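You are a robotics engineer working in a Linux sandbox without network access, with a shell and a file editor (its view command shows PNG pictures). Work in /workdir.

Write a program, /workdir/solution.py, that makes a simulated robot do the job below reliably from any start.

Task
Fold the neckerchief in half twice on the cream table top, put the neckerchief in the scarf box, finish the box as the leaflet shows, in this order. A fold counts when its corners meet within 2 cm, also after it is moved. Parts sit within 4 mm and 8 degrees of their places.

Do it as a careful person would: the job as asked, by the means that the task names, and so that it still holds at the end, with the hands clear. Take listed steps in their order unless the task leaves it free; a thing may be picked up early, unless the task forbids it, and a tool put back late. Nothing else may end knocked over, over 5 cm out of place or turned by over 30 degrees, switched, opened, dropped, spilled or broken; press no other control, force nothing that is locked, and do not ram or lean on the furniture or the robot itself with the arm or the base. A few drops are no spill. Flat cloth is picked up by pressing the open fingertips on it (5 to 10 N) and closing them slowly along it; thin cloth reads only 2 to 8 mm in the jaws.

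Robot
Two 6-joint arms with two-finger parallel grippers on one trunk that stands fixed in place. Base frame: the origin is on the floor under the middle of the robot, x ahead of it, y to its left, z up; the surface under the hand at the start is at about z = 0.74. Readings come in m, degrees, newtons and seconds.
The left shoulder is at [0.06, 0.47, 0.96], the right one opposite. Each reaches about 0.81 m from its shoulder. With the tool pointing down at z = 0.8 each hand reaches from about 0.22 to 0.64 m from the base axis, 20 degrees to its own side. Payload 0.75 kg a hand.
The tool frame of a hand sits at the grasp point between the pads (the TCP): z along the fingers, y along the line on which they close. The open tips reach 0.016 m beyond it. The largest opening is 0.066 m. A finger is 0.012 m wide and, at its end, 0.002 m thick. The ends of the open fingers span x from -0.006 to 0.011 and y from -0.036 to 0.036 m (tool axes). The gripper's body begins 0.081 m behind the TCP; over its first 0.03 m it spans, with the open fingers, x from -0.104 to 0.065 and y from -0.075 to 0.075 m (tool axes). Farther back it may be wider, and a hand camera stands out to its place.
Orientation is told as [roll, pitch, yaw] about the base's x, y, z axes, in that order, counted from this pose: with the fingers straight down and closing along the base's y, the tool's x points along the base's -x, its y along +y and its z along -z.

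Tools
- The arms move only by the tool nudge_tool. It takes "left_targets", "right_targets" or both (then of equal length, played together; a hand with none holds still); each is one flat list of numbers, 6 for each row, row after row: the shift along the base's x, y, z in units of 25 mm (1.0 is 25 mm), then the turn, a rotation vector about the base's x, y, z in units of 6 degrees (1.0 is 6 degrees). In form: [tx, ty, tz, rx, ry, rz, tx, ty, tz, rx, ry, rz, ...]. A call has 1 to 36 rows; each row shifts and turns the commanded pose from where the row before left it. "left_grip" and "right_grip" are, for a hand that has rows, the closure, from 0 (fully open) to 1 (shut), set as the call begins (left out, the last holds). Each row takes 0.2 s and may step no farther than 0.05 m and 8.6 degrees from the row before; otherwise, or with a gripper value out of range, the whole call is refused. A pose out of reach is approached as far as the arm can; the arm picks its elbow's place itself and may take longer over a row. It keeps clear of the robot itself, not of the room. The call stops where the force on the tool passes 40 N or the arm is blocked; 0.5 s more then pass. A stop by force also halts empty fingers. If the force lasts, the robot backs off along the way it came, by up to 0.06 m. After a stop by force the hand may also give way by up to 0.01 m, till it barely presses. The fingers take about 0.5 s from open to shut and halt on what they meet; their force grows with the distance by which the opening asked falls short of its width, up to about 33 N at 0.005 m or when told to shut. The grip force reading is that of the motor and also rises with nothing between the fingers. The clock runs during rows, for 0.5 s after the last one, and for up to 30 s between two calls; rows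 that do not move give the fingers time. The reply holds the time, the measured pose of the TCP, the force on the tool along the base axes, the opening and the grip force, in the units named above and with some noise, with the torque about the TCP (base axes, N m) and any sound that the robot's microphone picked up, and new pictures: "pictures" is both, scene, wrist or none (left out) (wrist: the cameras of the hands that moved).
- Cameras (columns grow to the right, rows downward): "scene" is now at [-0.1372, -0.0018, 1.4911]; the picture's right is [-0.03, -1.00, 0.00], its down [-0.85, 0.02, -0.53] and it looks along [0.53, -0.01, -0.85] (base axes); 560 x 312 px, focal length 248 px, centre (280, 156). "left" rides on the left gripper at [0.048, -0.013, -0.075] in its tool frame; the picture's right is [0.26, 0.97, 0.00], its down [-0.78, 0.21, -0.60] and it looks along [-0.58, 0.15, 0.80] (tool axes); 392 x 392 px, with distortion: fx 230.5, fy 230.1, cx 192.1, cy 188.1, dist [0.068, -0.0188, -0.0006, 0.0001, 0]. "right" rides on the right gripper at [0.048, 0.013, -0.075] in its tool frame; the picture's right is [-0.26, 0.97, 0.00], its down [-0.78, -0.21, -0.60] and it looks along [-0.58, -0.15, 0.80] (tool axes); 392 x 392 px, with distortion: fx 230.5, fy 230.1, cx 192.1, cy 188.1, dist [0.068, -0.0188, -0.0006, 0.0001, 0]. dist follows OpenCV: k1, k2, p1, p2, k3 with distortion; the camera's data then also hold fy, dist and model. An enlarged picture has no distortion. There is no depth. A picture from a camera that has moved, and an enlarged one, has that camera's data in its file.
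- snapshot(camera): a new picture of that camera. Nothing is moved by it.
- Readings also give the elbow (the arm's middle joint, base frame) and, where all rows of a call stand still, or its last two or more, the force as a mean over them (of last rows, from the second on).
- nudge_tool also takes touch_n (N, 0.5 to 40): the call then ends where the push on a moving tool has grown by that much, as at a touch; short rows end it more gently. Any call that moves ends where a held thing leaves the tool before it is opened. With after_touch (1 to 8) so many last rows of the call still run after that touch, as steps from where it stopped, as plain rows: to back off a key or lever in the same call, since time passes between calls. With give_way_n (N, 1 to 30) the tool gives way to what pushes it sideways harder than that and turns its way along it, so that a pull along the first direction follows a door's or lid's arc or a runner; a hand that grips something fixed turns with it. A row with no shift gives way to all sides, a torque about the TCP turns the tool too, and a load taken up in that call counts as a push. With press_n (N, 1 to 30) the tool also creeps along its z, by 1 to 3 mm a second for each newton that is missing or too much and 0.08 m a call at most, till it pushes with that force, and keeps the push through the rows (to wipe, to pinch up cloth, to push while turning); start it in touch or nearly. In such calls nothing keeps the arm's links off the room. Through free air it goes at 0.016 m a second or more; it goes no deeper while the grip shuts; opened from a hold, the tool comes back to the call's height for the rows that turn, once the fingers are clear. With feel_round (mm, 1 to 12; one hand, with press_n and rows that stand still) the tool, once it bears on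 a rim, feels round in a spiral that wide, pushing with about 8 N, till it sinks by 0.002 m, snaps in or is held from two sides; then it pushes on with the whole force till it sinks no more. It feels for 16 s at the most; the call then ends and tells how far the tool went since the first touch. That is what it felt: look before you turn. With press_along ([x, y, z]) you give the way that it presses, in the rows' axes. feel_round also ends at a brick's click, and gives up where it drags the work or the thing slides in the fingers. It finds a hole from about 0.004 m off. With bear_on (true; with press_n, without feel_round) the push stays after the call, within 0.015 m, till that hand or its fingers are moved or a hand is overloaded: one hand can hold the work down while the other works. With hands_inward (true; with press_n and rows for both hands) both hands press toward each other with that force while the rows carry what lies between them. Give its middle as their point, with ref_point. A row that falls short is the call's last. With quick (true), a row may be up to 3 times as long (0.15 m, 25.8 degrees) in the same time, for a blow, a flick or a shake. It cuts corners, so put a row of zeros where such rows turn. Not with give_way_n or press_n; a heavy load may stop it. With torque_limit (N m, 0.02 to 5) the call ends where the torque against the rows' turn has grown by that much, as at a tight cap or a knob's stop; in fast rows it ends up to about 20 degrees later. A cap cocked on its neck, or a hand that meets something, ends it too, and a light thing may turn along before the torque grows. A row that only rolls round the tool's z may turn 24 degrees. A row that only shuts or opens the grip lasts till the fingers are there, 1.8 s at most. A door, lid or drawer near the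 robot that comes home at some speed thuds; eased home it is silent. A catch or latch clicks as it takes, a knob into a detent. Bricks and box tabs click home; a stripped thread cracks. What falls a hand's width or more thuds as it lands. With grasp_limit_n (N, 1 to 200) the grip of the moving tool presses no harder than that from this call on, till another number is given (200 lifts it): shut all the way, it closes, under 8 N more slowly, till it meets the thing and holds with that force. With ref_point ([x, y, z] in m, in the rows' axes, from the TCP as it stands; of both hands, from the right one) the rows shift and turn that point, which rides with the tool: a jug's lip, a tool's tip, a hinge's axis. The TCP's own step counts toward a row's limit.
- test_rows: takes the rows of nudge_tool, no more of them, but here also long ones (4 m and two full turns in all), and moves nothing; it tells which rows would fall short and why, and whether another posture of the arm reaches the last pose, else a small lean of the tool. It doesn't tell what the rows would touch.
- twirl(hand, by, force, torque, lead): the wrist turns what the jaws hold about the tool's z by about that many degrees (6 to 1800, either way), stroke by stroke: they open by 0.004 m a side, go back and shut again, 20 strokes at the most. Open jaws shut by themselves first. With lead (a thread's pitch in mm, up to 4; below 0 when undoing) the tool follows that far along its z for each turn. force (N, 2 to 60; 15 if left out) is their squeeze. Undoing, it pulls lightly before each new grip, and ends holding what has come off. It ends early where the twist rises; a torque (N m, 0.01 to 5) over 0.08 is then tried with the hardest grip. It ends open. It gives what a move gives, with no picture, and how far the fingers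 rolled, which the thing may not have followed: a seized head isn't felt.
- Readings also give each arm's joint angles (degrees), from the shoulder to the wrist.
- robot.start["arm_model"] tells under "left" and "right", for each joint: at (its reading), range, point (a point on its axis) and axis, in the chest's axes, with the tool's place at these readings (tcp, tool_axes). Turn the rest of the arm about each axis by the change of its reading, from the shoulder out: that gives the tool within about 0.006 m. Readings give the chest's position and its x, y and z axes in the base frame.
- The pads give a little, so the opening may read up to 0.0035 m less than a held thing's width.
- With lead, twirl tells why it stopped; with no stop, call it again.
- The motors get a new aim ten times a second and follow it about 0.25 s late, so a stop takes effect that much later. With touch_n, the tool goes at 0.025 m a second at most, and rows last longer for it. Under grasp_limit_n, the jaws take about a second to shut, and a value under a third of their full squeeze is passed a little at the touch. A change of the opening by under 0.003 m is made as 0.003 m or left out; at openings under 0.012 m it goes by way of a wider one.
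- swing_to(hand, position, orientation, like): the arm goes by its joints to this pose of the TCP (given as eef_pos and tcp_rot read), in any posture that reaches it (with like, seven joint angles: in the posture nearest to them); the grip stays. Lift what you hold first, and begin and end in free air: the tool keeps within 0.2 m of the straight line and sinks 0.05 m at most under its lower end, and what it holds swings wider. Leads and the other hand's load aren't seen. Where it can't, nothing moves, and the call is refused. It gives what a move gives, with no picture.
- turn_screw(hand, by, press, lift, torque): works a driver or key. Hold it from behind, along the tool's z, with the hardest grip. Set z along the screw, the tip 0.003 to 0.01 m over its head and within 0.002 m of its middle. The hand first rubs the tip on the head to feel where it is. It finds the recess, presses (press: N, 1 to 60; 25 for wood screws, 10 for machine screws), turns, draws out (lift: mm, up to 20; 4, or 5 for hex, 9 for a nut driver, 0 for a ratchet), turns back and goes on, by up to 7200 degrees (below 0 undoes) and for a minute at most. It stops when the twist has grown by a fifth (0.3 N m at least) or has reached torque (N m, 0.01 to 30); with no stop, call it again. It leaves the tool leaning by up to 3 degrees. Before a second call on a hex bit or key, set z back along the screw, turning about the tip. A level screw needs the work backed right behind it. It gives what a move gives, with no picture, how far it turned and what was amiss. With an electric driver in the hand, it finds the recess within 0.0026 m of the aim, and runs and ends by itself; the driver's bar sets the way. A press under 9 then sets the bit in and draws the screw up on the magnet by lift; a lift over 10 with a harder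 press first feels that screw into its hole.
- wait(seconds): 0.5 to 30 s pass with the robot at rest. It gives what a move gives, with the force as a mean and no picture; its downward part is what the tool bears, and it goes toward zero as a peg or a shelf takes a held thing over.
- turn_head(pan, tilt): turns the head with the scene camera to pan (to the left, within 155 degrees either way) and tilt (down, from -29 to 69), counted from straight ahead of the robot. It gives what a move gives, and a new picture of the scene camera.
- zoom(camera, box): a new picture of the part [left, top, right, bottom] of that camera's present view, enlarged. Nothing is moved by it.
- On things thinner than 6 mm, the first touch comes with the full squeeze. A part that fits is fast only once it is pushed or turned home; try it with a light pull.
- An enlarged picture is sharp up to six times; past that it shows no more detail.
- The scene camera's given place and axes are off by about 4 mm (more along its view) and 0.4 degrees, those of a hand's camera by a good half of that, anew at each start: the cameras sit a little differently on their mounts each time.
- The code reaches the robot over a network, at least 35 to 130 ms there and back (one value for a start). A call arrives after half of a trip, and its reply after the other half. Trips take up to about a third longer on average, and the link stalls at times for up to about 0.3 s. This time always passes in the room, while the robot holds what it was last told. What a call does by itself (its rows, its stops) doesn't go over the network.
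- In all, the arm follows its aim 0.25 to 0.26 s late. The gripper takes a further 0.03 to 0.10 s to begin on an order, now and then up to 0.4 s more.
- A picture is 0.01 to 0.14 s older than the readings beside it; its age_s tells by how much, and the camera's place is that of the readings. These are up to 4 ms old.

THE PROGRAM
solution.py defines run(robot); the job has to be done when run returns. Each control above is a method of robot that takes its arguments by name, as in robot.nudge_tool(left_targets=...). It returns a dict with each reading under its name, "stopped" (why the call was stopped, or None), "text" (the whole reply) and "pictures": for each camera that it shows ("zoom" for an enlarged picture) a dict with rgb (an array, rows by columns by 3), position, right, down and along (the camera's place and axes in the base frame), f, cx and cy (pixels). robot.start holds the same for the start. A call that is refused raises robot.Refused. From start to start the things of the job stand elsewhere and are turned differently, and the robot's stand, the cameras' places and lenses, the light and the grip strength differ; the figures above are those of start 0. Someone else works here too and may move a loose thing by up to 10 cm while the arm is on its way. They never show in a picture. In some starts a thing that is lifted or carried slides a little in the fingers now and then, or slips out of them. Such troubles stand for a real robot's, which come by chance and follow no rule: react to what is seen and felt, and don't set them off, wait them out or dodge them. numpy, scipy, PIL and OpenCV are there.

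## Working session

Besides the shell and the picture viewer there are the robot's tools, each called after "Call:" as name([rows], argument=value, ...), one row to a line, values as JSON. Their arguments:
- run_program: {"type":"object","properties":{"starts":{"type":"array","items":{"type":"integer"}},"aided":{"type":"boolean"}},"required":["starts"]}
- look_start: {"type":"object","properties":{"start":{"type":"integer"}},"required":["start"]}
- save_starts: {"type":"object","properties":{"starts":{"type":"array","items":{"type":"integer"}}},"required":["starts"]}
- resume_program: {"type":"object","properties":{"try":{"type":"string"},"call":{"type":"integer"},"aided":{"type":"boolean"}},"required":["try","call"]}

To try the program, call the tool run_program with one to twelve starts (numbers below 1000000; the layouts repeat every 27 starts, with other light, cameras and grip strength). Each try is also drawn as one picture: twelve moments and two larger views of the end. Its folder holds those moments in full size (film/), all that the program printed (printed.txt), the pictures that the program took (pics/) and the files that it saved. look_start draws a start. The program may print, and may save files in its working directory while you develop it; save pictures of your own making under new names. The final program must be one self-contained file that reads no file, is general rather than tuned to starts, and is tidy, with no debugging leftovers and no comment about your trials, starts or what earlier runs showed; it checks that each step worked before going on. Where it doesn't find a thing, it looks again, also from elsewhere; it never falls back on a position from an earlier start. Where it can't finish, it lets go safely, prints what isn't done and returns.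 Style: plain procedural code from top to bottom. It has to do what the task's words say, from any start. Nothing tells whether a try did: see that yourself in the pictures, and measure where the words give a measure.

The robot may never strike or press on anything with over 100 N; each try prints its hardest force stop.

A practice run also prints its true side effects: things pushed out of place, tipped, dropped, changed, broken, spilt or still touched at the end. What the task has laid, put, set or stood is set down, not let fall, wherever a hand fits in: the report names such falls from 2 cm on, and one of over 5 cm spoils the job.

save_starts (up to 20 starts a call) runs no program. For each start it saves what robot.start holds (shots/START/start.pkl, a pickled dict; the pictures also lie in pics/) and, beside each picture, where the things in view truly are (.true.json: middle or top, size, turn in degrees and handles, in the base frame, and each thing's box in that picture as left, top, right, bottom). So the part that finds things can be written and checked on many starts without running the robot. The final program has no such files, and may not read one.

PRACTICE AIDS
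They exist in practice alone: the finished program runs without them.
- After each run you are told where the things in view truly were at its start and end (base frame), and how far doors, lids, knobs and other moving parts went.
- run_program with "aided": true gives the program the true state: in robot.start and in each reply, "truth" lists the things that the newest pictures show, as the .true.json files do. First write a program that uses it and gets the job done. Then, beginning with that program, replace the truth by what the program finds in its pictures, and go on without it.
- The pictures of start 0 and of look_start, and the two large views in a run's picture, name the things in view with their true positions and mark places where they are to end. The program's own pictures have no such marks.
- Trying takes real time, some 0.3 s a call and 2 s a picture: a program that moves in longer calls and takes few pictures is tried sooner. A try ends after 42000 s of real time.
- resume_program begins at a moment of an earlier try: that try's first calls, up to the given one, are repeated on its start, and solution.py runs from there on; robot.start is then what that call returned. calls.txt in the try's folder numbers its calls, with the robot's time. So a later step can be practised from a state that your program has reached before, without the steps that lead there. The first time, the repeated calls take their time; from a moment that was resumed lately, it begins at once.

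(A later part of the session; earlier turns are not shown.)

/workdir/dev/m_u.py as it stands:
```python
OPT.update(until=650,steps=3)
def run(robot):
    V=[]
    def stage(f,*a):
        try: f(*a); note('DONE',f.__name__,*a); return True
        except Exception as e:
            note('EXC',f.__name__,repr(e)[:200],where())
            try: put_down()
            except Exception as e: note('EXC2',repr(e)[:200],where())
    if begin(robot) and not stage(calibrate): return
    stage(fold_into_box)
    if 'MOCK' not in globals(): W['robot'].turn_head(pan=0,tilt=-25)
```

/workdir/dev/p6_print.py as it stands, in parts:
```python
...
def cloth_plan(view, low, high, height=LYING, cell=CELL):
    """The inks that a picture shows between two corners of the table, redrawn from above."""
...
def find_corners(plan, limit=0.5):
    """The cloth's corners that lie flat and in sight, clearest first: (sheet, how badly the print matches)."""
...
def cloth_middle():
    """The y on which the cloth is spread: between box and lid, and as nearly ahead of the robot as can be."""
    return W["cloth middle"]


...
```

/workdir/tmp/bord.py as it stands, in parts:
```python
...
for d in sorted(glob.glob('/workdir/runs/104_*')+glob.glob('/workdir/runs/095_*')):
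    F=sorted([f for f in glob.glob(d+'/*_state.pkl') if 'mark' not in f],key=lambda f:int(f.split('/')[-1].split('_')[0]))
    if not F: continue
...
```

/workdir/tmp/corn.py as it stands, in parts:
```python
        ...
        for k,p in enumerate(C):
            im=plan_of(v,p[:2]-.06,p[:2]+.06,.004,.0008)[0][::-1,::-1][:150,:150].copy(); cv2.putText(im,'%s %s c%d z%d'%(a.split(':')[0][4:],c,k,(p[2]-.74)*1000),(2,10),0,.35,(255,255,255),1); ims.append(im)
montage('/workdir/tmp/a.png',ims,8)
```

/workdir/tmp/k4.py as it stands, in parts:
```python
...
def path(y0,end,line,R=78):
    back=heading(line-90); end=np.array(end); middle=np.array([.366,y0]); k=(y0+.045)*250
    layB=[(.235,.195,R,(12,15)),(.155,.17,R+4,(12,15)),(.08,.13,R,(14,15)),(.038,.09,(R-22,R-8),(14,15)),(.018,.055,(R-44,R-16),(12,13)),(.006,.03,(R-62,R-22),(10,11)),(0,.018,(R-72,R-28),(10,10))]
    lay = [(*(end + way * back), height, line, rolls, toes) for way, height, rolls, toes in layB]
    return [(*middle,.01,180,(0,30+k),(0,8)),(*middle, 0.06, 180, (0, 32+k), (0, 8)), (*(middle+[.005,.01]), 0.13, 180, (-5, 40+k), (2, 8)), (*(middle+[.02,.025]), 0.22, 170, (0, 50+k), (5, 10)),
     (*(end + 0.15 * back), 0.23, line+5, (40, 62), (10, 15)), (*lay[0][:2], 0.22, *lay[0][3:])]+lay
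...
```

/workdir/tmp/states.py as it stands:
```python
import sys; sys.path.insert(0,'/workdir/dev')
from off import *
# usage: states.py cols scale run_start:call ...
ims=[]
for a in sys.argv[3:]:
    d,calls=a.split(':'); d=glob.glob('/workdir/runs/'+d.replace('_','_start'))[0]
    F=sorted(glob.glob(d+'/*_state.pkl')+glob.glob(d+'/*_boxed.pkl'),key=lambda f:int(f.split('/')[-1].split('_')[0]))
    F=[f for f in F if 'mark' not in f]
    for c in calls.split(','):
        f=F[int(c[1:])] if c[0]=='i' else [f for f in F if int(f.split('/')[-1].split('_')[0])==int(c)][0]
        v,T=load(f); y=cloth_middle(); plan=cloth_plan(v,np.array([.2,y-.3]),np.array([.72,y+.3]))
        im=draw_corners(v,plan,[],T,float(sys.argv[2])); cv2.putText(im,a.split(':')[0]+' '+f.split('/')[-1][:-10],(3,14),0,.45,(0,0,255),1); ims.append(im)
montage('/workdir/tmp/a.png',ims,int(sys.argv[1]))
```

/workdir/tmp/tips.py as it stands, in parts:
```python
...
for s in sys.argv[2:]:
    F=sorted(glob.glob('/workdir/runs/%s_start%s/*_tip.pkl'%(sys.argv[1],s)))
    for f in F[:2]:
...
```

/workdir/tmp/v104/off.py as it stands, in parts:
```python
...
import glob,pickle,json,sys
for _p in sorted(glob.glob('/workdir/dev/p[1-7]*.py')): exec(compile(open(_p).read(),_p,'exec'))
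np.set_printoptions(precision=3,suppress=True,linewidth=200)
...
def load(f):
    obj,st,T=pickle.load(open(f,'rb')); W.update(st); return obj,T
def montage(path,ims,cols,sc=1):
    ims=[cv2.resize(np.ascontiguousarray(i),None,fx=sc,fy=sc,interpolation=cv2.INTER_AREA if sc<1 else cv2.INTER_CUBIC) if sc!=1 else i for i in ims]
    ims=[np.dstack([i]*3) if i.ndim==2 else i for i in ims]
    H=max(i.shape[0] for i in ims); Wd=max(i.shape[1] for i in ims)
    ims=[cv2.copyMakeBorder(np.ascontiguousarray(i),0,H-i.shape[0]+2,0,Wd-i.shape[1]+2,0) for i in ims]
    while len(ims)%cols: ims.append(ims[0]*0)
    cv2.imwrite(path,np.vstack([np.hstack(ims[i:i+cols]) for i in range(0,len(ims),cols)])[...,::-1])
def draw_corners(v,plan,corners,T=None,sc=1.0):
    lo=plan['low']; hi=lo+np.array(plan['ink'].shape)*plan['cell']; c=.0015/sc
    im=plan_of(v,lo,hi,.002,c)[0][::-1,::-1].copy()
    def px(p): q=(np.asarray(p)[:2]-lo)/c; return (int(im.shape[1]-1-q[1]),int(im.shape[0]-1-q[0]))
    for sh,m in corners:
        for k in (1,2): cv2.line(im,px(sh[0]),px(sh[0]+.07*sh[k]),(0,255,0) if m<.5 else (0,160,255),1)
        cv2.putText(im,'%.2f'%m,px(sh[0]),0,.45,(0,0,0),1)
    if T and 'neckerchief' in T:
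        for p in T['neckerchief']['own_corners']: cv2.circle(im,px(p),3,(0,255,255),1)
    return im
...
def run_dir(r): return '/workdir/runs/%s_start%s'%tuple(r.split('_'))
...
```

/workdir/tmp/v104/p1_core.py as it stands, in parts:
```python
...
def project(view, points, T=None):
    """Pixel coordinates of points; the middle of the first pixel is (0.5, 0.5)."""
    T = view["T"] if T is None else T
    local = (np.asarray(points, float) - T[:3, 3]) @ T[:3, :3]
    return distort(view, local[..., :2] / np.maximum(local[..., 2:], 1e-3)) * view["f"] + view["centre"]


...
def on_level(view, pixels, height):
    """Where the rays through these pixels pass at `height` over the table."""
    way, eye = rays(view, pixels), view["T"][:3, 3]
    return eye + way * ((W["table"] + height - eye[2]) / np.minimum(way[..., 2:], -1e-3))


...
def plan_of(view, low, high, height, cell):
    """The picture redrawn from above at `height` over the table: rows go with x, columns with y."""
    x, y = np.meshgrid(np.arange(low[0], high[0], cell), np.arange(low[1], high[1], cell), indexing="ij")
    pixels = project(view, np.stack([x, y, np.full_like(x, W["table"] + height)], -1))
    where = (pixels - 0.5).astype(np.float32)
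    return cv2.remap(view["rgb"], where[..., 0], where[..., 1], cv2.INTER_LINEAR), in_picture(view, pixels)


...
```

Call:
run_program(starts=[3,4,7,10,12,13,14,15,16,17,19,21], aided=true)

```text
start 3: the program ran to its end; ended at 502 s after 299 calls; force stops 0; side effects: none; picture: runs/105_start3/film.png
truly, at the start (base frame, m): neckerchief middle [0.424, -0.053, 0.758], its own corners [[0.427, 0.051, 0.741], [0.36, -0.06, 0.741], [0.418, -0.197, 0.741], [0.545, -0.014, 0.743]], 24% lying open; cream table top top [0.56, 0.0, 0.74], turned -90.0 degrees; scarf box top [0.359, -0.385, 0.744], turned -90.0 degrees; scarf box lid middle [0.39, 0.458, 0.766], turned -3.0 degrees; scent bottle middle [0.447, 0.209, 0.756], turned -179.0 degrees; cedar block middle [0.602, 0.135, 0.755], turned 47.0 degrees; ring case middle [0.545, 0.248, 0.755], turned -84.0 degrees; guest soap middle [0.658, -0.32, 0.754], turned 150.0 degrees; lip balm middle [0.594, -0.331, 0.754], turned -82.0 degrees; scarf box middle [0.39, -0.385, 0.76], turned -90.0 degrees
truly, at the end (base frame, m): neckerchief middle [0.448, -0.01, 0.744], its own corners [[0.581, 0.02, 0.749], [0.565, 0.03, 0.755], [0.551, 0.004, 0.741], [0.546, 0.01, 0.741]], 27% lying open; cream table top top [0.56, 0.0, 0.74], turned -90.0 degrees; scarf box top [0.359, -0.385, 0.744], turned -90.0 degrees; scarf box lid middle [0.39, 0.458, 0.766], turned -3.0 degrees; scent bottle middle [0.581, 0.38, 0.756], turned 179.0 degrees; guest soap middle [0.658, -0.32, 0.754], turned 150.0 degrees; scarf box middle [0.39, -0.385, 0.76], turned -90.0 degrees

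start 4: the program ran to its end; ended at 274 s after 154 calls; force stops 0; side effects: none; picture: runs/105_start4/film.png
truly, at the start (base frame, m): neckerchief middle [0.447, 0.159, 0.759], its own corners [[0.431, 0.244, 0.741], [0.391, 0.153, 0.741], [0.406, -0.017, 0.741], [0.509, 0.177, 0.741]], 27% lying open; cream table top top [0.56, 0.1, 0.74], turned -90.0 degrees; scarf box top [0.36, -0.285, 0.744], turned -90.0 degrees; scarf box lid middle [0.432, 0.501, 0.766], turned -84.0 degrees; scent bottle middle [0.682, 0.542, 0.756], turned -42.0 degrees; cedar block middle [0.743, 0.293, 0.755], turned 9.0 degrees; ring case middle [0.47, 0.294, 0.755], turned 60.0 degrees; guest soap middle [0.376, -0.054, 0.754], turned -178.0 degrees; lip balm middle [0.645, -0.189, 0.754], turned 58.0 degrees; scarf box middle [0.39, -0.285, 0.76], turned -90.0 degrees
truly, at the end (base frame, m): neckerchief middle [0.398, 0.089, 0.757], its own corners [[0.423, -0.028, 0.741], [0.344, 0.114, 0.741], [0.466, 0.153, 0.747], [0.357, 0.144, 0.741]], 20% lying open; cream table top top [0.56, 0.1, 0.74], turned -90.0 degrees; scarf box top [0.36, -0.285, 0.744], turned -90.0 degrees; scarf box lid middle [0.432, 0.501, 0.766], turned -84.0 degrees; guest soap middle [0.378, -0.48, 0.754], turned 89.0 degrees

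start 7: the program ran to its end; ended at 551 s after 269 calls; force stops 0; side effects: none; picture: runs/105_start7/film.png
truly, at the start (base frame, m): neckerchief middle [0.444, -0.026, 0.758], its own corners [[0.457, 0.071, 0.741], [0.377, -0.013, 0.741], [0.404, -0.171, 0.741], [0.536, -0.028, 0.741]], 26% lying open; cream table top top [0.56, 0.0, 0.74], turned -90.0 degrees; scarf box top [0.359, -0.385, 0.744], turned -90.0 degrees; scarf box lid middle [0.383, 0.35, 0.766], turned -87.0 degrees; scent bottle middle [0.638, 0.102, 0.756], turned -154.0 degrees; cedar block middle [0.718, 0.218, 0.755], turned -161.0 degrees; ring case middle [0.487, 0.581, 0.755], turned 26.0 degrees; guest soap middle [0.547, -0.199, 0.754], turned -62.0 degrees; lip balm middle [0.581, -0.369, 0.754], turned -113.0 degrees; scarf box middle [0.39, -0.385, 0.76], turned -90.0 degrees
truly, at the end (base frame, m): neckerchief middle [0.416, -0.079, 0.765], its own corners [[0.414, -0.155, 0.741], [0.382, -0.151, 0.741], [0.468, -0.071, 0.741], [0.411, -0.053, 0.752]], 13% lying open; cream table top top [0.56, 0.0, 0.74], turned -90.0 degrees; scarf box lid middle [0.383, 0.35, 0.766], turned -87.0 degrees; scarf box middle [0.39, -0.385, 0.76], turned -90.0 degrees

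start 10: the program ran to its end; ended at 463 s after 267 calls; force stops 0; side effects: none; picture: runs/105_start10/film.png
truly, at the start (base frame, m): neckerchief middle [0.465, -0.005, 0.759], its own corners [[0.455, 0.096, 0.743], [0.433, -0.023, 0.741], [0.43, -0.161, 0.741], [0.523, 0.036, 0.741]], 20% lying open; cream table top top [0.56, 0.0, 0.74], turned -90.0 degrees; scarf box top [0.359, -0.385, 0.744], turned -90.0 degrees; scarf box lid middle [0.391, 0.389, 0.766], turned -164.0 degrees; scent bottle middle [0.715, 0.411, 0.756], turned -50.0 degrees; cedar block middle [0.685, 0.248, 0.755], turned -23.0 degrees; ring case middle [0.621, 0.147, 0.755], turned -89.0 degrees; guest soap middle [0.379, -0.186, 0.754], turned 82.0 degrees; lip balm middle [0.536, -0.215, 0.754], turned -15.0 degrees; scarf box middle [0.39, -0.385, 0.76], turned -90.0 degrees
truly, at the end (base frame, m): neckerchief middle [0.316, -0.115, 0.746], its own corners [[0.206, 0.096, 0.741], [0.239, -0.227, 0.741], [0.441, -0.213, 0.741], [0.285, -0.149, 0.746]], 42% lying open; cream table top top [0.56, 0.0, 0.74], turned -90.0 degrees; scarf box top [0.359, -0.385, 0.744], turned -90.0 degrees; scarf box lid middle [0.391, 0.389, 0.766], turned -164.0 degrees; guest soap middle [0.418, -0.579, 0.754], turned 0.0 degrees; scarf box middle [0.39, -0.385, 0.76], turned -90.0 degrees

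start 12: the program ran to its end; ended at 442 s after 275 calls; force stops 0; side effects: none; picture: runs/105_start12/film.png
truly, at the start (base frame, m): neckerchief middle [0.494, -0.068, 0.762], its own corners [[0.47, 0.03, 0.742], [0.432, -0.086, 0.741], [0.422, -0.221, 0.741], [0.537, -0.039, 0.741]], 23% lying open; cream table top top [0.61, -0.05, 0.74], turned -90.0 degrees; scarf box top [0.409, -0.435, 0.744], turned -90.0 degrees; scarf box lid middle [0.461, 0.411, 0.766], turned -162.0 degrees; scent bottle middle [0.549, 0.053, 0.756], turned -162.0 degrees; cedar block middle [0.516, 0.11, 0.755], turned -18.0 degrees; ring case middle [0.425, 0.102, 0.755], turned -90.0 degrees; guest soap middle [0.678, -0.178, 0.754], turned 171.0 degrees; lip balm middle [0.64, -0.537, 0.754], turned -77.0 degrees; scarf box middle [0.44, -0.435, 0.76], turned -90.0 degrees; leaflet middle [0.819, -0.439, 0.873], turned -83.0 degrees
truly, at the end (base frame, m): neckerchief middle [0.361, -0.042, 0.742], its own corners [[0.445, 0.16, 0.741], [0.449, 0.156, 0.741], [0.459, -0.236, 0.741], [0.449, -0.228, 0.744]], 51% lying open; cream table top top [0.61, -0.05, 0.74], turned -90.0 degrees; scarf box top [0.409, -0.435, 0.744], turned -90.0 degrees; scarf box lid middle [0.46, 0.411, 0.766], turned -162.0 degrees; guest soap middle [0.559, -0.631, 0.754], turned 135.0 degrees; scarf box middle [0.44, -0.435, 0.76], turned -90.0 degrees

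start 13: the program ran to its end; ended at 504 s after 317 calls; force stops 0; side effects: none; picture: runs/105_start13/film.png
truly, at the start (base frame, m): neckerchief middle [0.429, -0.045, 0.761], its own corners [[0.396, 0.051, 0.743], [0.371, -0.072, 0.741], [0.393, -0.217, 0.741], [0.496, 0.019, 0.741]], 25% lying open; cream table top top [0.56, 0.0, 0.74], turned -90.0 degrees; scarf box top [0.359, -0.385, 0.744], turned -90.0 degrees; scarf box lid middle [0.471, 0.403, 0.766], turned -98.0 degrees; scent bottle middle [0.361, 0.185, 0.756], turned 153.0 degrees; cedar block middle [0.394, 0.126, 0.755], turned -3.0 degrees; ring case middle [0.579, 0.199, 0.755], turned -97.0 degrees; guest soap middle [0.64, -0.4, 0.754], turned 27.0 degrees; lip balm middle [0.649, -0.265, 0.754], turned 75.0 degrees; scarf box middle [0.39, -0.385, 0.76], turned -90.0 degrees
truly, at the end (base frame, m): neckerchief middle [0.348, -0.043, 0.742], its own corners [[0.43, 0.157, 0.741], [0.441, 0.154, 0.741], [0.445, -0.244, 0.741], [0.428, -0.234, 0.753]], 51% lying open; cream table top top [0.56, 0.0, 0.74], turned -90.0 degrees; scarf box lid middle [0.471, 0.403, 0.766], turned -98.0 degrees; lip balm middle [0.604, -0.482, 0.754], turned 89.0 degrees; scarf box middle [0.39, -0.385, 0.76], turned -90.0 degrees

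start 14: the program ran to its end; ended at 657 s after 378 calls; force stops 0; side effects: none; picture: runs/105_start14/film.png
truly, at the start (base frame, m): neckerchief middle [0.395, -0.085, 0.758], its own corners [[0.372, 0.005, 0.743], [0.338, -0.106, 0.741], [0.373, -0.265, 0.741], [0.462, -0.054, 0.741]], 25% lying open; cream table top top [0.56, -0.05, 0.74], turned -90.0 degrees; scarf box top [0.36, -0.435, 0.744], turned -90.0 degrees; scarf box lid middle [0.38, 0.372, 0.766], turned -89.0 degrees; scent bottle middle [0.592, 0.208, 0.756], turned 27.0 degrees; cedar block middle [0.526, 0.183, 0.755], turned 175.0 degrees; ring case middle [0.586, 0.044, 0.755], turned -75.0 degrees; guest soap middle [0.608, -0.286, 0.754], turned -112.0 degrees; lip balm middle [0.609, -0.157, 0.754], turned -136.0 degrees; scarf box middle [0.39, -0.435, 0.76], turned -90.0 degrees
truly, at the end (base frame, m): neckerchief middle [0.457, 0.012, 0.741], its own corners [[0.278, 0.22, 0.741], [0.337, -0.093, 0.744], [0.642, -0.194, 0.741], [0.638, 0.178, 0.746]], 95% lying open; cream table top top [0.56, -0.05, 0.74], turned -90.0 degrees; scarf box top [0.36, -0.435, 0.744], turned -90.0 degrees; scarf box lid middle [0.38, 0.372, 0.766], turned -89.0 degrees; cedar block middle [0.601, 0.411, 0.755], turned -180.0 degrees; ring case middle [0.603, 0.33, 0.755], turned 1.0 degrees; guest soap middle [0.478, -0.629, 0.754], turned -90.0 degrees; lip balm middle [0.56, -0.632, 0.754], turned -180.0 degrees; scarf box middle [0.39, -0.435, 0.76], turned -90.0 degrees

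start 15: the program ran to its end; ended at 452 s after 273 calls; force stops 0; side effects: none; picture: runs/105_start15/film.png
truly, at the start (base frame, m): neckerchief middle [0.437, 0.029, 0.759], its own corners [[0.438, 0.132, 0.741], [0.373, 0.028, 0.741], [0.452, -0.103, 0.741], [0.558, 0.083, 0.743]], 27% lying open; cream table top top [0.56, 0.05, 0.74], turned -90.0 degrees; scarf box top [0.359, -0.335, 0.744], turned -90.0 degrees; scarf box lid middle [0.415, 0.435, 0.766], turned -88.0 degrees; scent bottle middle [0.398, 0.218, 0.756], turned -70.0 degrees; cedar block middle [0.664, 0.464, 0.755], turned 72.0 degrees; ring case middle [0.766, 0.46, 0.755], turned 128.0 degrees; guest soap middle [0.523, -0.16, 0.754], turned 43.0 degrees; lip balm middle [0.639, 0.057, 0.754], turned 124.0 degrees; scarf box middle [0.39, -0.335, 0.76], turned -90.0 degrees
truly, at the end (base frame, m): neckerchief middle [0.434, 0.009, 0.742], its own corners [[0.561, 0.05, 0.748], [0.55, 0.046, 0.746], [0.558, 0.044, 0.741], [0.561, 0.053, 0.741]], 27% lying open; cream table top top [0.56, 0.05, 0.74], turned -90.0 degrees; scarf box lid middle [0.415, 0.435, 0.766], turned -88.0 degrees; cedar block middle [0.664, 0.464, 0.755], turned 72.0 degrees

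start 16: the program ran to its end; ended at 511 s after 288 calls; force stops 0; side effects: none; picture: runs/105_start16/film.png
truly, at the start (base frame, m): neckerchief middle [0.459, -0.146, 0.761], its own corners [[0.467, -0.043, 0.741], [0.398, -0.156, 0.741], [0.441, -0.291, 0.741], [0.523, -0.128, 0.741]], 20% lying open; cream table top top [0.56, -0.1, 0.74], turned -90.0 degrees; scarf box top [0.36, -0.485, 0.744], turned -90.0 degrees; scarf box lid middle [0.391, 0.362, 0.766], turned 165.0 degrees; scent bottle middle [0.708, 0.312, 0.756], turned -151.0 degrees; cedar block middle [0.251, -0.01, 0.755], turned -157.0 degrees; ring case middle [0.58, 0.081, 0.755], turned -26.0 degrees; guest soap middle [0.641, -0.211, 0.754], turned -127.0 degrees; lip balm middle [0.614, -0.41, 0.754], turned 102.0 degrees; scarf box middle [0.39, -0.485, 0.76], turned -90.0 degrees
truly, at the end (base frame, m): neckerchief middle [0.341, -0.058, 0.742], its own corners [[0.42, -0.257, 0.743], [0.424, 0.13, 0.754], [0.44, 0.139, 0.744], [0.433, -0.257, 0.741]], 50% lying open; cream table top top [0.56, -0.1, 0.74], turned -90.0 degrees; scarf box top [0.36, -0.485, 0.744], turned -90.0 degrees; scarf box lid middle [0.391, 0.362, 0.766], turned 165.0 degrees; cedar block middle [0.26, -0.68, 0.755], turned 135.0 degrees; ring case middle [0.579, 0.322, 0.755], turned 0.0 degrees; guest soap middle [0.461, -0.681, 0.754], turned 135.0 degrees; lip balm middle [0.541, -0.68, 0.754], turned 45.0 degrees; scarf box middle [0.39, -0.485, 0.76], turned -90.0 degrees

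start 17: the program ran to its end; ended at 686 s after 382 calls; force stops 0; side effects: none; picture: runs/105_start17/film.png
truly, at the start (base frame, m): neckerchief middle [0.455, -0.048, 0.758], its own corners [[0.472, 0.043, 0.741], [0.397, -0.052, 0.74], [0.423, -0.197, 0.741], [0.548, -0.056, 0.742]], 22% lying open; cream table top top [0.56, 0.0, 0.74], turned -90.0 degrees; scarf box top [0.359, -0.385, 0.744], turned -90.0 degrees; scarf box lid middle [0.42, 0.402, 0.766], turned -88.0 degrees; scent bottle middle [0.715, 0.207, 0.756], turned -152.0 degrees; cedar block middle [0.448, 0.129, 0.755], turned 66.0 degrees; ring case middle [0.729, 0.354, 0.755], turned -174.0 degrees; guest soap middle [0.642, -0.225, 0.754], turned 51.0 degrees; lip balm middle [0.605, -0.322, 0.754], turned 2.0 degrees; scarf box middle [0.39, -0.385, 0.76], turned -90.0 degrees
truly, at the end (base frame, m): neckerchief middle [0.452, -0.024, 0.745], its own corners [[0.578, -0.044, 0.741], [0.574, -0.043, 0.741], [0.583, -0.009, 0.747], [0.553, 0.015, 0.749]], 26% lying open; cream table top top [0.56, 0.0, 0.74], turned -90.0 degrees; scarf box top [0.359, -0.385, 0.744], turned -90.0 degrees; scarf box lid middle [0.42, 0.402, 0.766], turned -88.0 degrees; ring case middle [0.729, 0.354, 0.755], turned -174.0 degrees; scarf box middle [0.39, -0.385, 0.76], turned -90.0 degrees

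start 19: the program ran to its end; ended at 432 s after 274 calls; force stops 0; side effects: none; picture: runs/105_start19/film.png
truly, at the start (base frame, m): neckerchief middle [0.389, -0.093, 0.758], its own corners [[0.377, -0.002, 0.741], [0.346, -0.112, 0.741], [0.334, -0.251, 0.741], [0.467, -0.023, 0.741]], 25% lying open; cream table top top [0.56, -0.05, 0.74], turned -90.0 degrees; scarf box top [0.359, -0.435, 0.744], turned -90.0 degrees; scarf box lid middle [0.416, 0.382, 0.766], turned -80.0 degrees; scent bottle middle [0.715, 0.47, 0.756], turned -85.0 degrees; cedar block middle [0.382, 0.162, 0.755], turned -165.0 degrees; ring case middle [0.647, 0.144, 0.755], turned 137.0 degrees; guest soap middle [0.582, -0.187, 0.754], turned -100.0 degrees; lip balm middle [0.594, -0.357, 0.754], turned -74.0 degrees; scarf box middle [0.39, -0.435, 0.76], turned -90.0 degrees
truly, at the end (base frame, m): neckerchief middle [0.34, -0.042, 0.742], its own corners [[0.422, 0.158, 0.742], [0.432, 0.156, 0.741], [0.444, -0.232, 0.741], [0.431, -0.23, 0.749]], 51% lying open; cream table top top [0.56, -0.05, 0.74], turned -90.0 degrees; scarf box top [0.359, -0.435, 0.744], turned -90.0 degrees; scarf box lid middle [0.416, 0.382, 0.766], turned -80.0 degrees; guest soap middle [0.564, -0.632, 0.754], turned -90.0 degrees; lip balm middle [0.593, -0.361, 0.754], turned -64.0 degrees; scarf box middle [0.39, -0.435, 0.76], turned -90.0 degrees

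start 21: the program ran to its end; ended at 596 s after 367 calls; force stops 1, the hardest at 43 N; side effects: none; picture: runs/105_start21/film.png
truly, at the start (base frame, m): neckerchief middle [0.412, -0.065, 0.755], its own corners [[0.407, 0.045, 0.741], [0.358, -0.07, 0.741], [0.384, -0.244, 0.741], [0.459, -0.046, 0.741]], 25% lying open; cream table top top [0.51, -0.05, 0.74], turned -90.0 degrees; scarf box top [0.435, -0.434, 0.744], turned -92.0 degrees; scarf box lid middle [0.468, 0.404, 0.766], turned -121.0 degrees; scent bottle middle [0.482, 0.057, 0.756], turned 108.0 degrees; cedar block middle [0.583, 0.143, 0.755], turned 22.0 degrees; ring case middle [0.27, 0.011, 0.755], turned 49.0 degrees; guest soap middle [0.584, -0.133, 0.754], turned 171.0 degrees; lip balm middle [0.52, -0.274, 0.754], turned -65.0 degrees; scarf box middle [0.466, -0.435, 0.76], turned -92.0 degrees
truly, at the end (base frame, m): neckerchief middle [0.463, -0.013, 0.743], its own corners [[0.59, 0.016, 0.75], [0.588, 0.022, 0.742], [0.596, 0.023, 0.741], [0.56, 0.017, 0.74]], 27% lying open; cream table top top [0.51, -0.05, 0.74], turned -90.0 degrees; scarf box top [0.435, -0.436, 0.744], turned -92.0 degrees; scarf box lid middle [0.468, 0.404, 0.766], turned -121.0 degrees; ring case middle [0.265, -0.609, 0.755], turned -49.0 degrees; scarf box middle [0.465, -0.437, 0.76], turned -92.0 degrees
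```

```bash
cd /workdir; cat > tmp/us.py <<'E'
import sys,glob,re
for d in sorted(glob.glob('/workdir/runs/%s_start*'%sys.argv[1]),key=lambda d:int(d.split('start')[1])):
    if len(sys.argv)>2 and d.split('start')[1] not in sys.argv[2:]: continue
    out=[]
    for l in open(d+'/log.txt'):
        p=l.split()
        if len(p)<3: continue
        k=p[2]
        if k=='STEP': out.append('\n   %s %s'%(p[1],p[3].replace('spread_','').upper()))
        elif k=='NODES': out.append('n%s/%s'%(p[3],p[4]))
        elif k=='HOLD': out.append(p[3][0]+('C' if p[4]=='corner' else 'b'))
        elif k=='lifted': out.append('w'+'/'.join('%d'%round(float(x)*1e4) for x in re.findall(r'[\d.]+',' '.join(p[3:]))))
        elif k=='TRAILED' and p[3]!='MEET': out.append('~')
        elif k=='MARK' and p[3]=='PC': out.append('PC')
        elif k=='taut': out.append('t%d'%float(re.findall(r'[\d.]+',l)[-1]))
        elif k=='edge': out.append('len%.2f'%float(p[4]))
        elif k in('TROUBLE','EXC') and 'not folded' not in l: out.append('!'+' '.join(p[3:])[:90])
        elif k=='!!': out.append('!!'+('slip' if 'left the tool' in l else 'force' if 'force' in l else 'short' if 'short' in l else ' '.join(p[3:])[:40]))
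        elif k=='close' and p[3]=='look' and float(p[-1])>=.6: out.append('cl%s'%p[-1])
        elif k in('laidA','laidB','BOXED','END') and p[3]=='MEET':
            n=re.findall(r'\((\d+),',l); out.append('%s[%s]'%(k,'/'.join(n) if k=='laidA' else p[-1]))
        elif k=='STATE' and p[3]=='MEET':
            n=re.findall(r'\((\d+),',l)
            if int(n[1])<50: out.append('S[%s/%s]'%('/'.join(n),p[-1]))
        elif k in('ONCE','TWICE'): out.append(k+str([round(float(x)) for x in re.findall(r'-?[\d.]+(?:e[+-]\d+)?|inf',l.split('[')[1].split(']')[0].replace('inf','999'))]).replace(' ',''))
        elif k=='DONE' and p[3]!='calibrate': out.append('DONE:'+p[3])
    print(d.split('/')[-1],' '.join(out))
E
python3 tmp/us.py 105
```

```text
105_start3 n0/0 
   #151 FROM_HEAP rb w22 ~ lC w22 PC ~ rC w22 t296 n4/49 
   #219 FIRST_FOLD w22/22 laidA[15/18] n2/21 S[15/18/399] ONCE[5,-4,14] ONCE[10,4,11] 
   #246 SECOND_FOLD laidB[38] n1/9 S[8/20/37] TWICE[7,-5,-4,-10]
105_start4 n1/2 
   #113 FROM_HEAP lC w22 !!short n0/0 
   #137 FROM_HEAP lb n0/0 
   #145 FROM_HEAP lb n0/0
105_start7 n0/0 
   #132 FROM_HEAP rb w21 ~ ~ ~ ~ lb w21 PC ~ ~ ~ n1/2 
   #216 FROM_HEAP rb cl0.92 n1/2 
   #224 FROM_HEAP rb w39 ~ ~ ~ ~ ~ n0/0
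105_start10 n1/2 
   #135 FROM_HEAP rC w105 n1/0 
   #158 FROM_HEAP rb w20 ~ lC w20 PC ~ rC w27 t333 n0/0 
   #243 FROM_HEAP lb w126 n0/0
105_start12 n1/0 
   #146 FROM_HEAP rC w22 ~ lb w20 PC ~ lC !!short w20 t302 n3/44 
   #217 FIRST_FOLD w20/22 laidA[6/14] n2/21 S[6/14/399] ONCE[8,6,10] ONCE[0,-3,6] 
   #253 SECOND_FOLD n2/21 S[6/13/396] ONCE[8,5,12] ONCE[0,-3,5]
105_start13 n1/3 
   #167 FROM_HEAP rC w23 ~ lC w23 PC ~ lC w23 t297 n2/42 
   #252 BY_EDGE w36/23 len0.33 t302 n4/46 
   #287 FIRST_FOLD w23/23 laidA[10/24] n2/21 S[11/23/401] ONCE[8,2,16] ONCE[6,-3,14]
105_start14 n1/2 
   #165 FROM_HEAP rC w19 ~ lC w21 PC ~ rC w32 !!short ~ rb w32 ~ rb w22 PC ~ rC w18 t301 n3/47 
   #298 FIRST_FOLD w21/22 laidA[14/34] n3/21 S[14/34/404] ONCE[8,-1,12] ONCE[-8,-1,0] 
   #341 BY_EDGE w27/22 len0.33 t315 n3/44
105_start15 n0/0 
   #115 FROM_HEAP rb w20 ~ lC w20 PC ~ rC w20 t327 n4/49 
   #199 FIRST_FOLD w23/23 laidA[12/17] n2/21 S[12/17/399] ONCE[8,-1,14] ONCE[12,6,15] 
   #228 SECOND_FOLD laidB[14] n1/9 S[8/9/14] TWICE[4,7,-4,-4]
105_start16 n0/0 
   #135 FROM_HEAP rb w22 ~ ~ ~ lC w16 PC ~ rC w22 t339 n3/38 
   #214 BY_EDGE w38/22 len0.33 t299 n4/49 
   #246 FIRST_FOLD w22/20 laidA[12/22] n2/21 S[13/21/397] ONCE[7,-3,9] ONCE[10,2,13]
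105_start17 n0/0 
   #146 FROM_HEAP rb w21 ~ lC w21 PC ~ ~ ~ rC w21 PC ~ ~ ~ lC w23 PC ~ lC w21 t336 n5/49 
   #284 FIRST_FOLD w21/23 laidA[12/31] n2/21 S[11/31/394] ONCE[5,-1,10] ONCE[6,-4,13] 
   #320 SECOND_FOLD laidB[65] n1/9 S[4/36/65] TWICE[0,23,25,-21]
105_start19 n1/0 
   #113 FROM_HEAP rC w21 ~ lC w22 PC ~ lC w22 t298 n3/47 
   #198 FIRST_FOLD w21/22 laidA[10/15] n2/21 S[9/16/398] ONCE[11,3,19] ONCE[4,-2,10] 
   #227 SECOND_FOLD n2/21 S[10/15/391] ONCE[12,3,16] ONCE[4,-2,11]
105_start21 !!force n1/3 
   #176 FROM_HEAP rC w23 ~ lb w19 PC ~ lC w23 t300 n4/49 
   #248 FIRST_FOLD w23/23 laidA[14/44] n2/21 S[14/44/401] ONCE[10,5,12] ONCE[9,-2,17] 
   #291 SECOND_FOLD laidB[37] n1/9 S[8/10/37] TWICE[-2,4,-5,-1]
```

```bash
cd /workdir; python3 tmp/states.py 6 0.7 105_3:i1,i2,i3 105_12:i1,i2,i3 105_13:i1,i2,i3 105_15:i1,i2,i3 105_16:i1,i2,i3 105_17:i1,i2,i3 105_19:i1,i2,i3 105_21:i1,i2,i3
```

```text
(no output)
```

View /workdir/tmp/a.png

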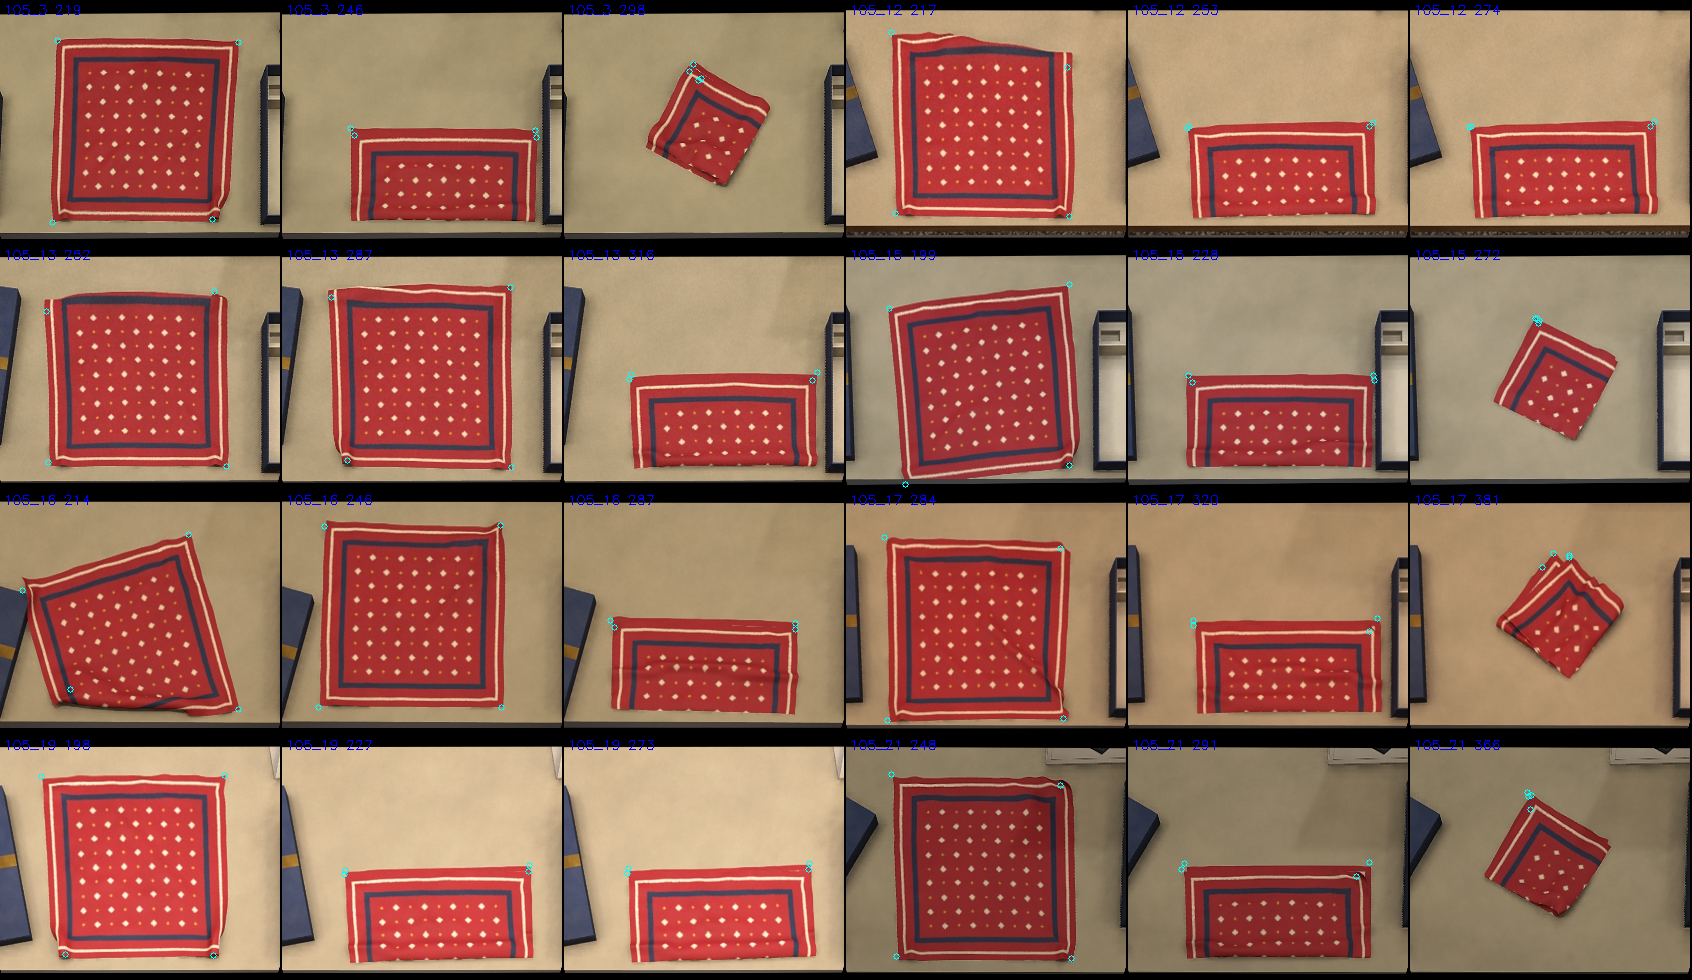

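```bash
cd /workdir; cat > tmp/cz.py <<'E'
import sys; sys.path.insert(0,'/workdir/dev')
from off import *
# cz.py run_start:iN ... : the four true corners, enlarged
ims=[]
for a in sys.argv[1:]:
    d,calls=a.split(':'); D=run_dir(d)
    F=sorted([f for f in glob.glob(D+'/*_state.pkl') if 'mark' not in f],key=lambda f:int(f.split('/')[-1].split('_')[0]))
    for c in calls.split(','):
        v,T=load(F[int(c[1:])]); C=np.array(T['neckerchief']['own_corners'])
        for k,p in enumerate(C):
            lo=p[:2]-.055; im=plan_of(v,lo,lo+.11,.002,.0006)[0][::-1,::-1].copy()
            q=on_level(v,project(v,p),.002)[:2]; q=(q-lo)/.0006
            cv2.circle(im,(int(im.shape[1]-1-q[1]),int(im.shape[0]-1-q[0])),3,(0,255,255),1)
            cv2.putText(im,'%s %s c%d z%d'%(d[4:],c,k,(p[2]-.74)*1000),(3,12),0,.4,(0,0,255),1); ims.append(im)
montage('/workdir/tmp/a.png',ims,8)
E
python3 tmp/cz.py 105_3:i1 105_12:i1 105_13:i1,i2 105_14:i1,i3 105_15:i1 105_16:i2 105_17:i1 105_19:i1 105_21:i1,i2
```

```text
(no output)
```

View /workdir/tmp/a.png

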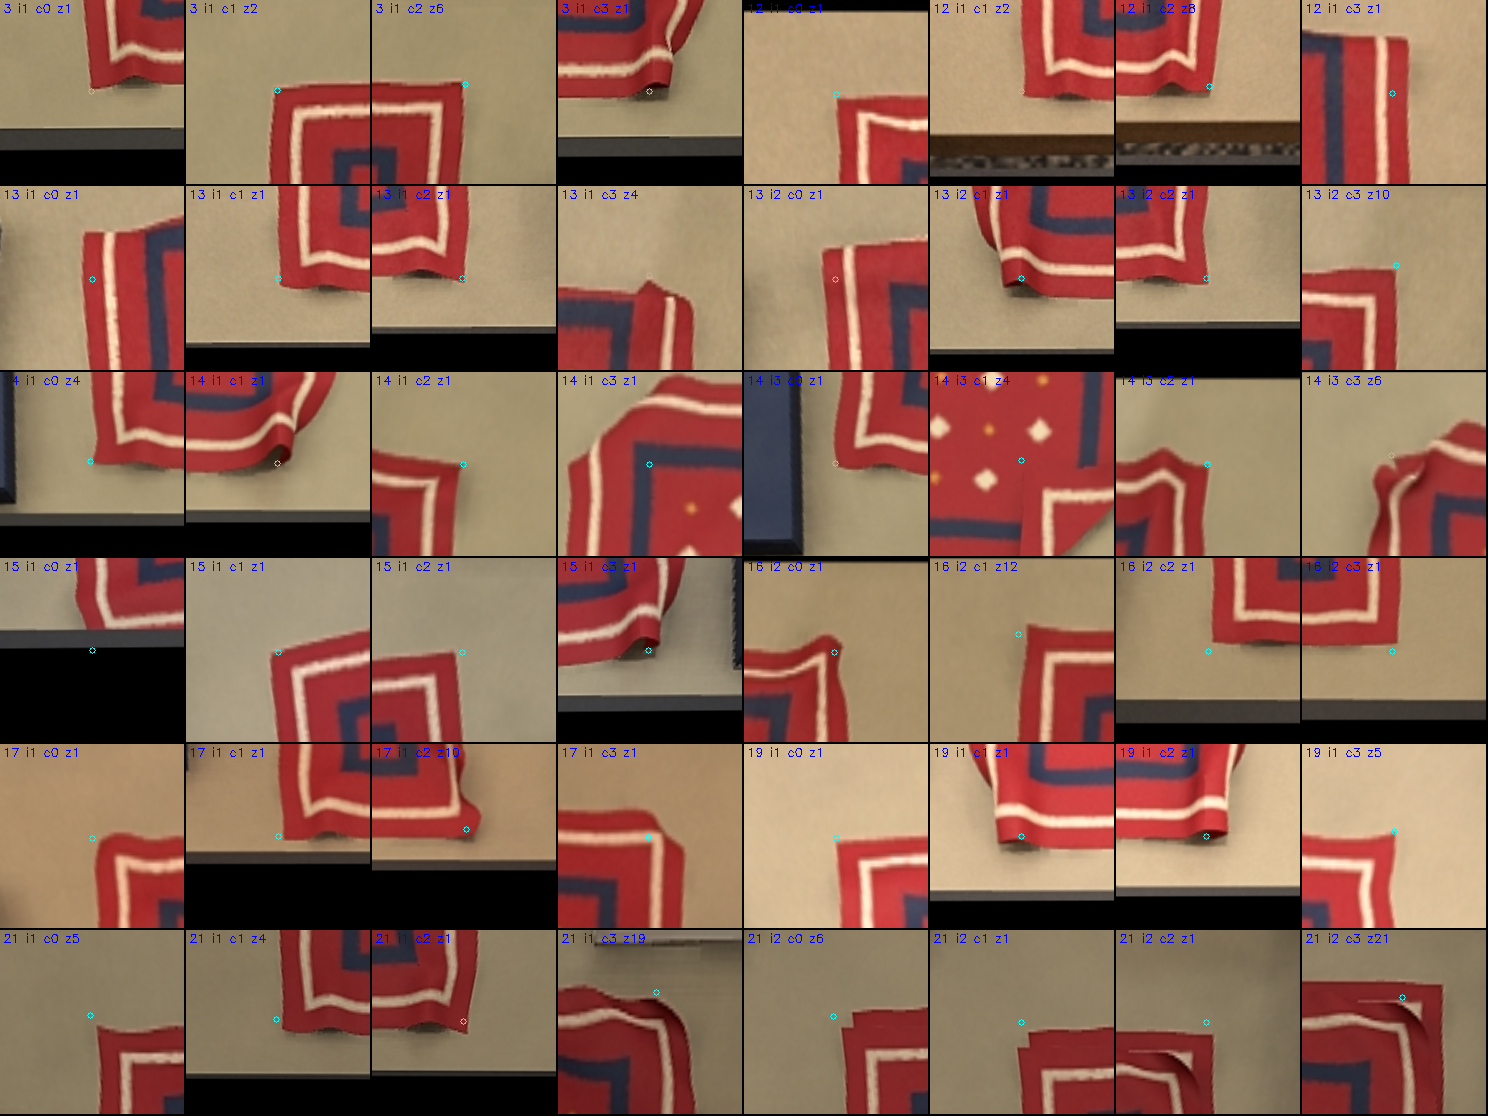

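```bash
cd /workdir; cat > tmp/tr.py <<'E'
import sys; sys.path.insert(0,'/workdir/dev')
from off import *
# tr.py cols scale run_start[:from-to] ... : heap, trail and state views in order, with numbered true corners and holds
ims=[]
for a in sys.argv[3:]:
    d,_,rng=a.partition(':'); D=run_dir(d); lo,hi=map(int,rng.split('-')) if rng else (0,9999); num=lambda f:int(f.split('/')[-1].split('_')[0])
    F=sorted([f for k in('state','trail') for f in glob.glob(D+'/*_%s.pkl'%k) if 'mark' not in f],key=num); tipsF=sorted(glob.glob(D+'/*_tip.pkl'),key=num)
    for i,f in enumerate(F):
        if not lo<=num(f)<=hi: continue
        v,T=load(f); y=cloth_middle(); plan=cloth_plan(v,np.array([.2,y-.27]),np.array([.68,y+.27])); sc=float(sys.argv[2])
        im=draw_corners(v,plan,find_corners(plan,.6),None,sc); c=.0015/sc
        def px(p): q=(np.asarray(p)[:2]-plan['low'])/c; return (int(im.shape[1]-1-q[1]),int(im.shape[0]-1-q[0]))
        if 'neckerchief' in T:
            for k,p in enumerate(T['neckerchief']['own_corners']):
                q=px(on_level(v,project(v,np.array(p)),.002)); cv2.circle(im,q,2,(0,255,255),1); cv2.putText(im,str(k),(q[0]+3,q[1]+10),0,.4,(0,255,255),1)
        for t in tipsF:
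            if num(f)<=num(t)<(num(F[i+1]) if i+1<len(F) else 9999): cv2.circle(im,px(pickle.load(open(t,'rb'))[0][2][0]),5,(255,0,255),2)
        cv2.putText(im,'%s %s'%(d,f.split('/')[-1][:-4]),(3,14),0,.45,(0,0,255),1); ims.append(im)
montage('/workdir/tmp/a.png',ims,int(sys.argv[1]))
E
python3 tmp/tr.py 6 0.8 105_21:0-250 105_17:0-290 105_14:0-300
```

```text
(no output)
```

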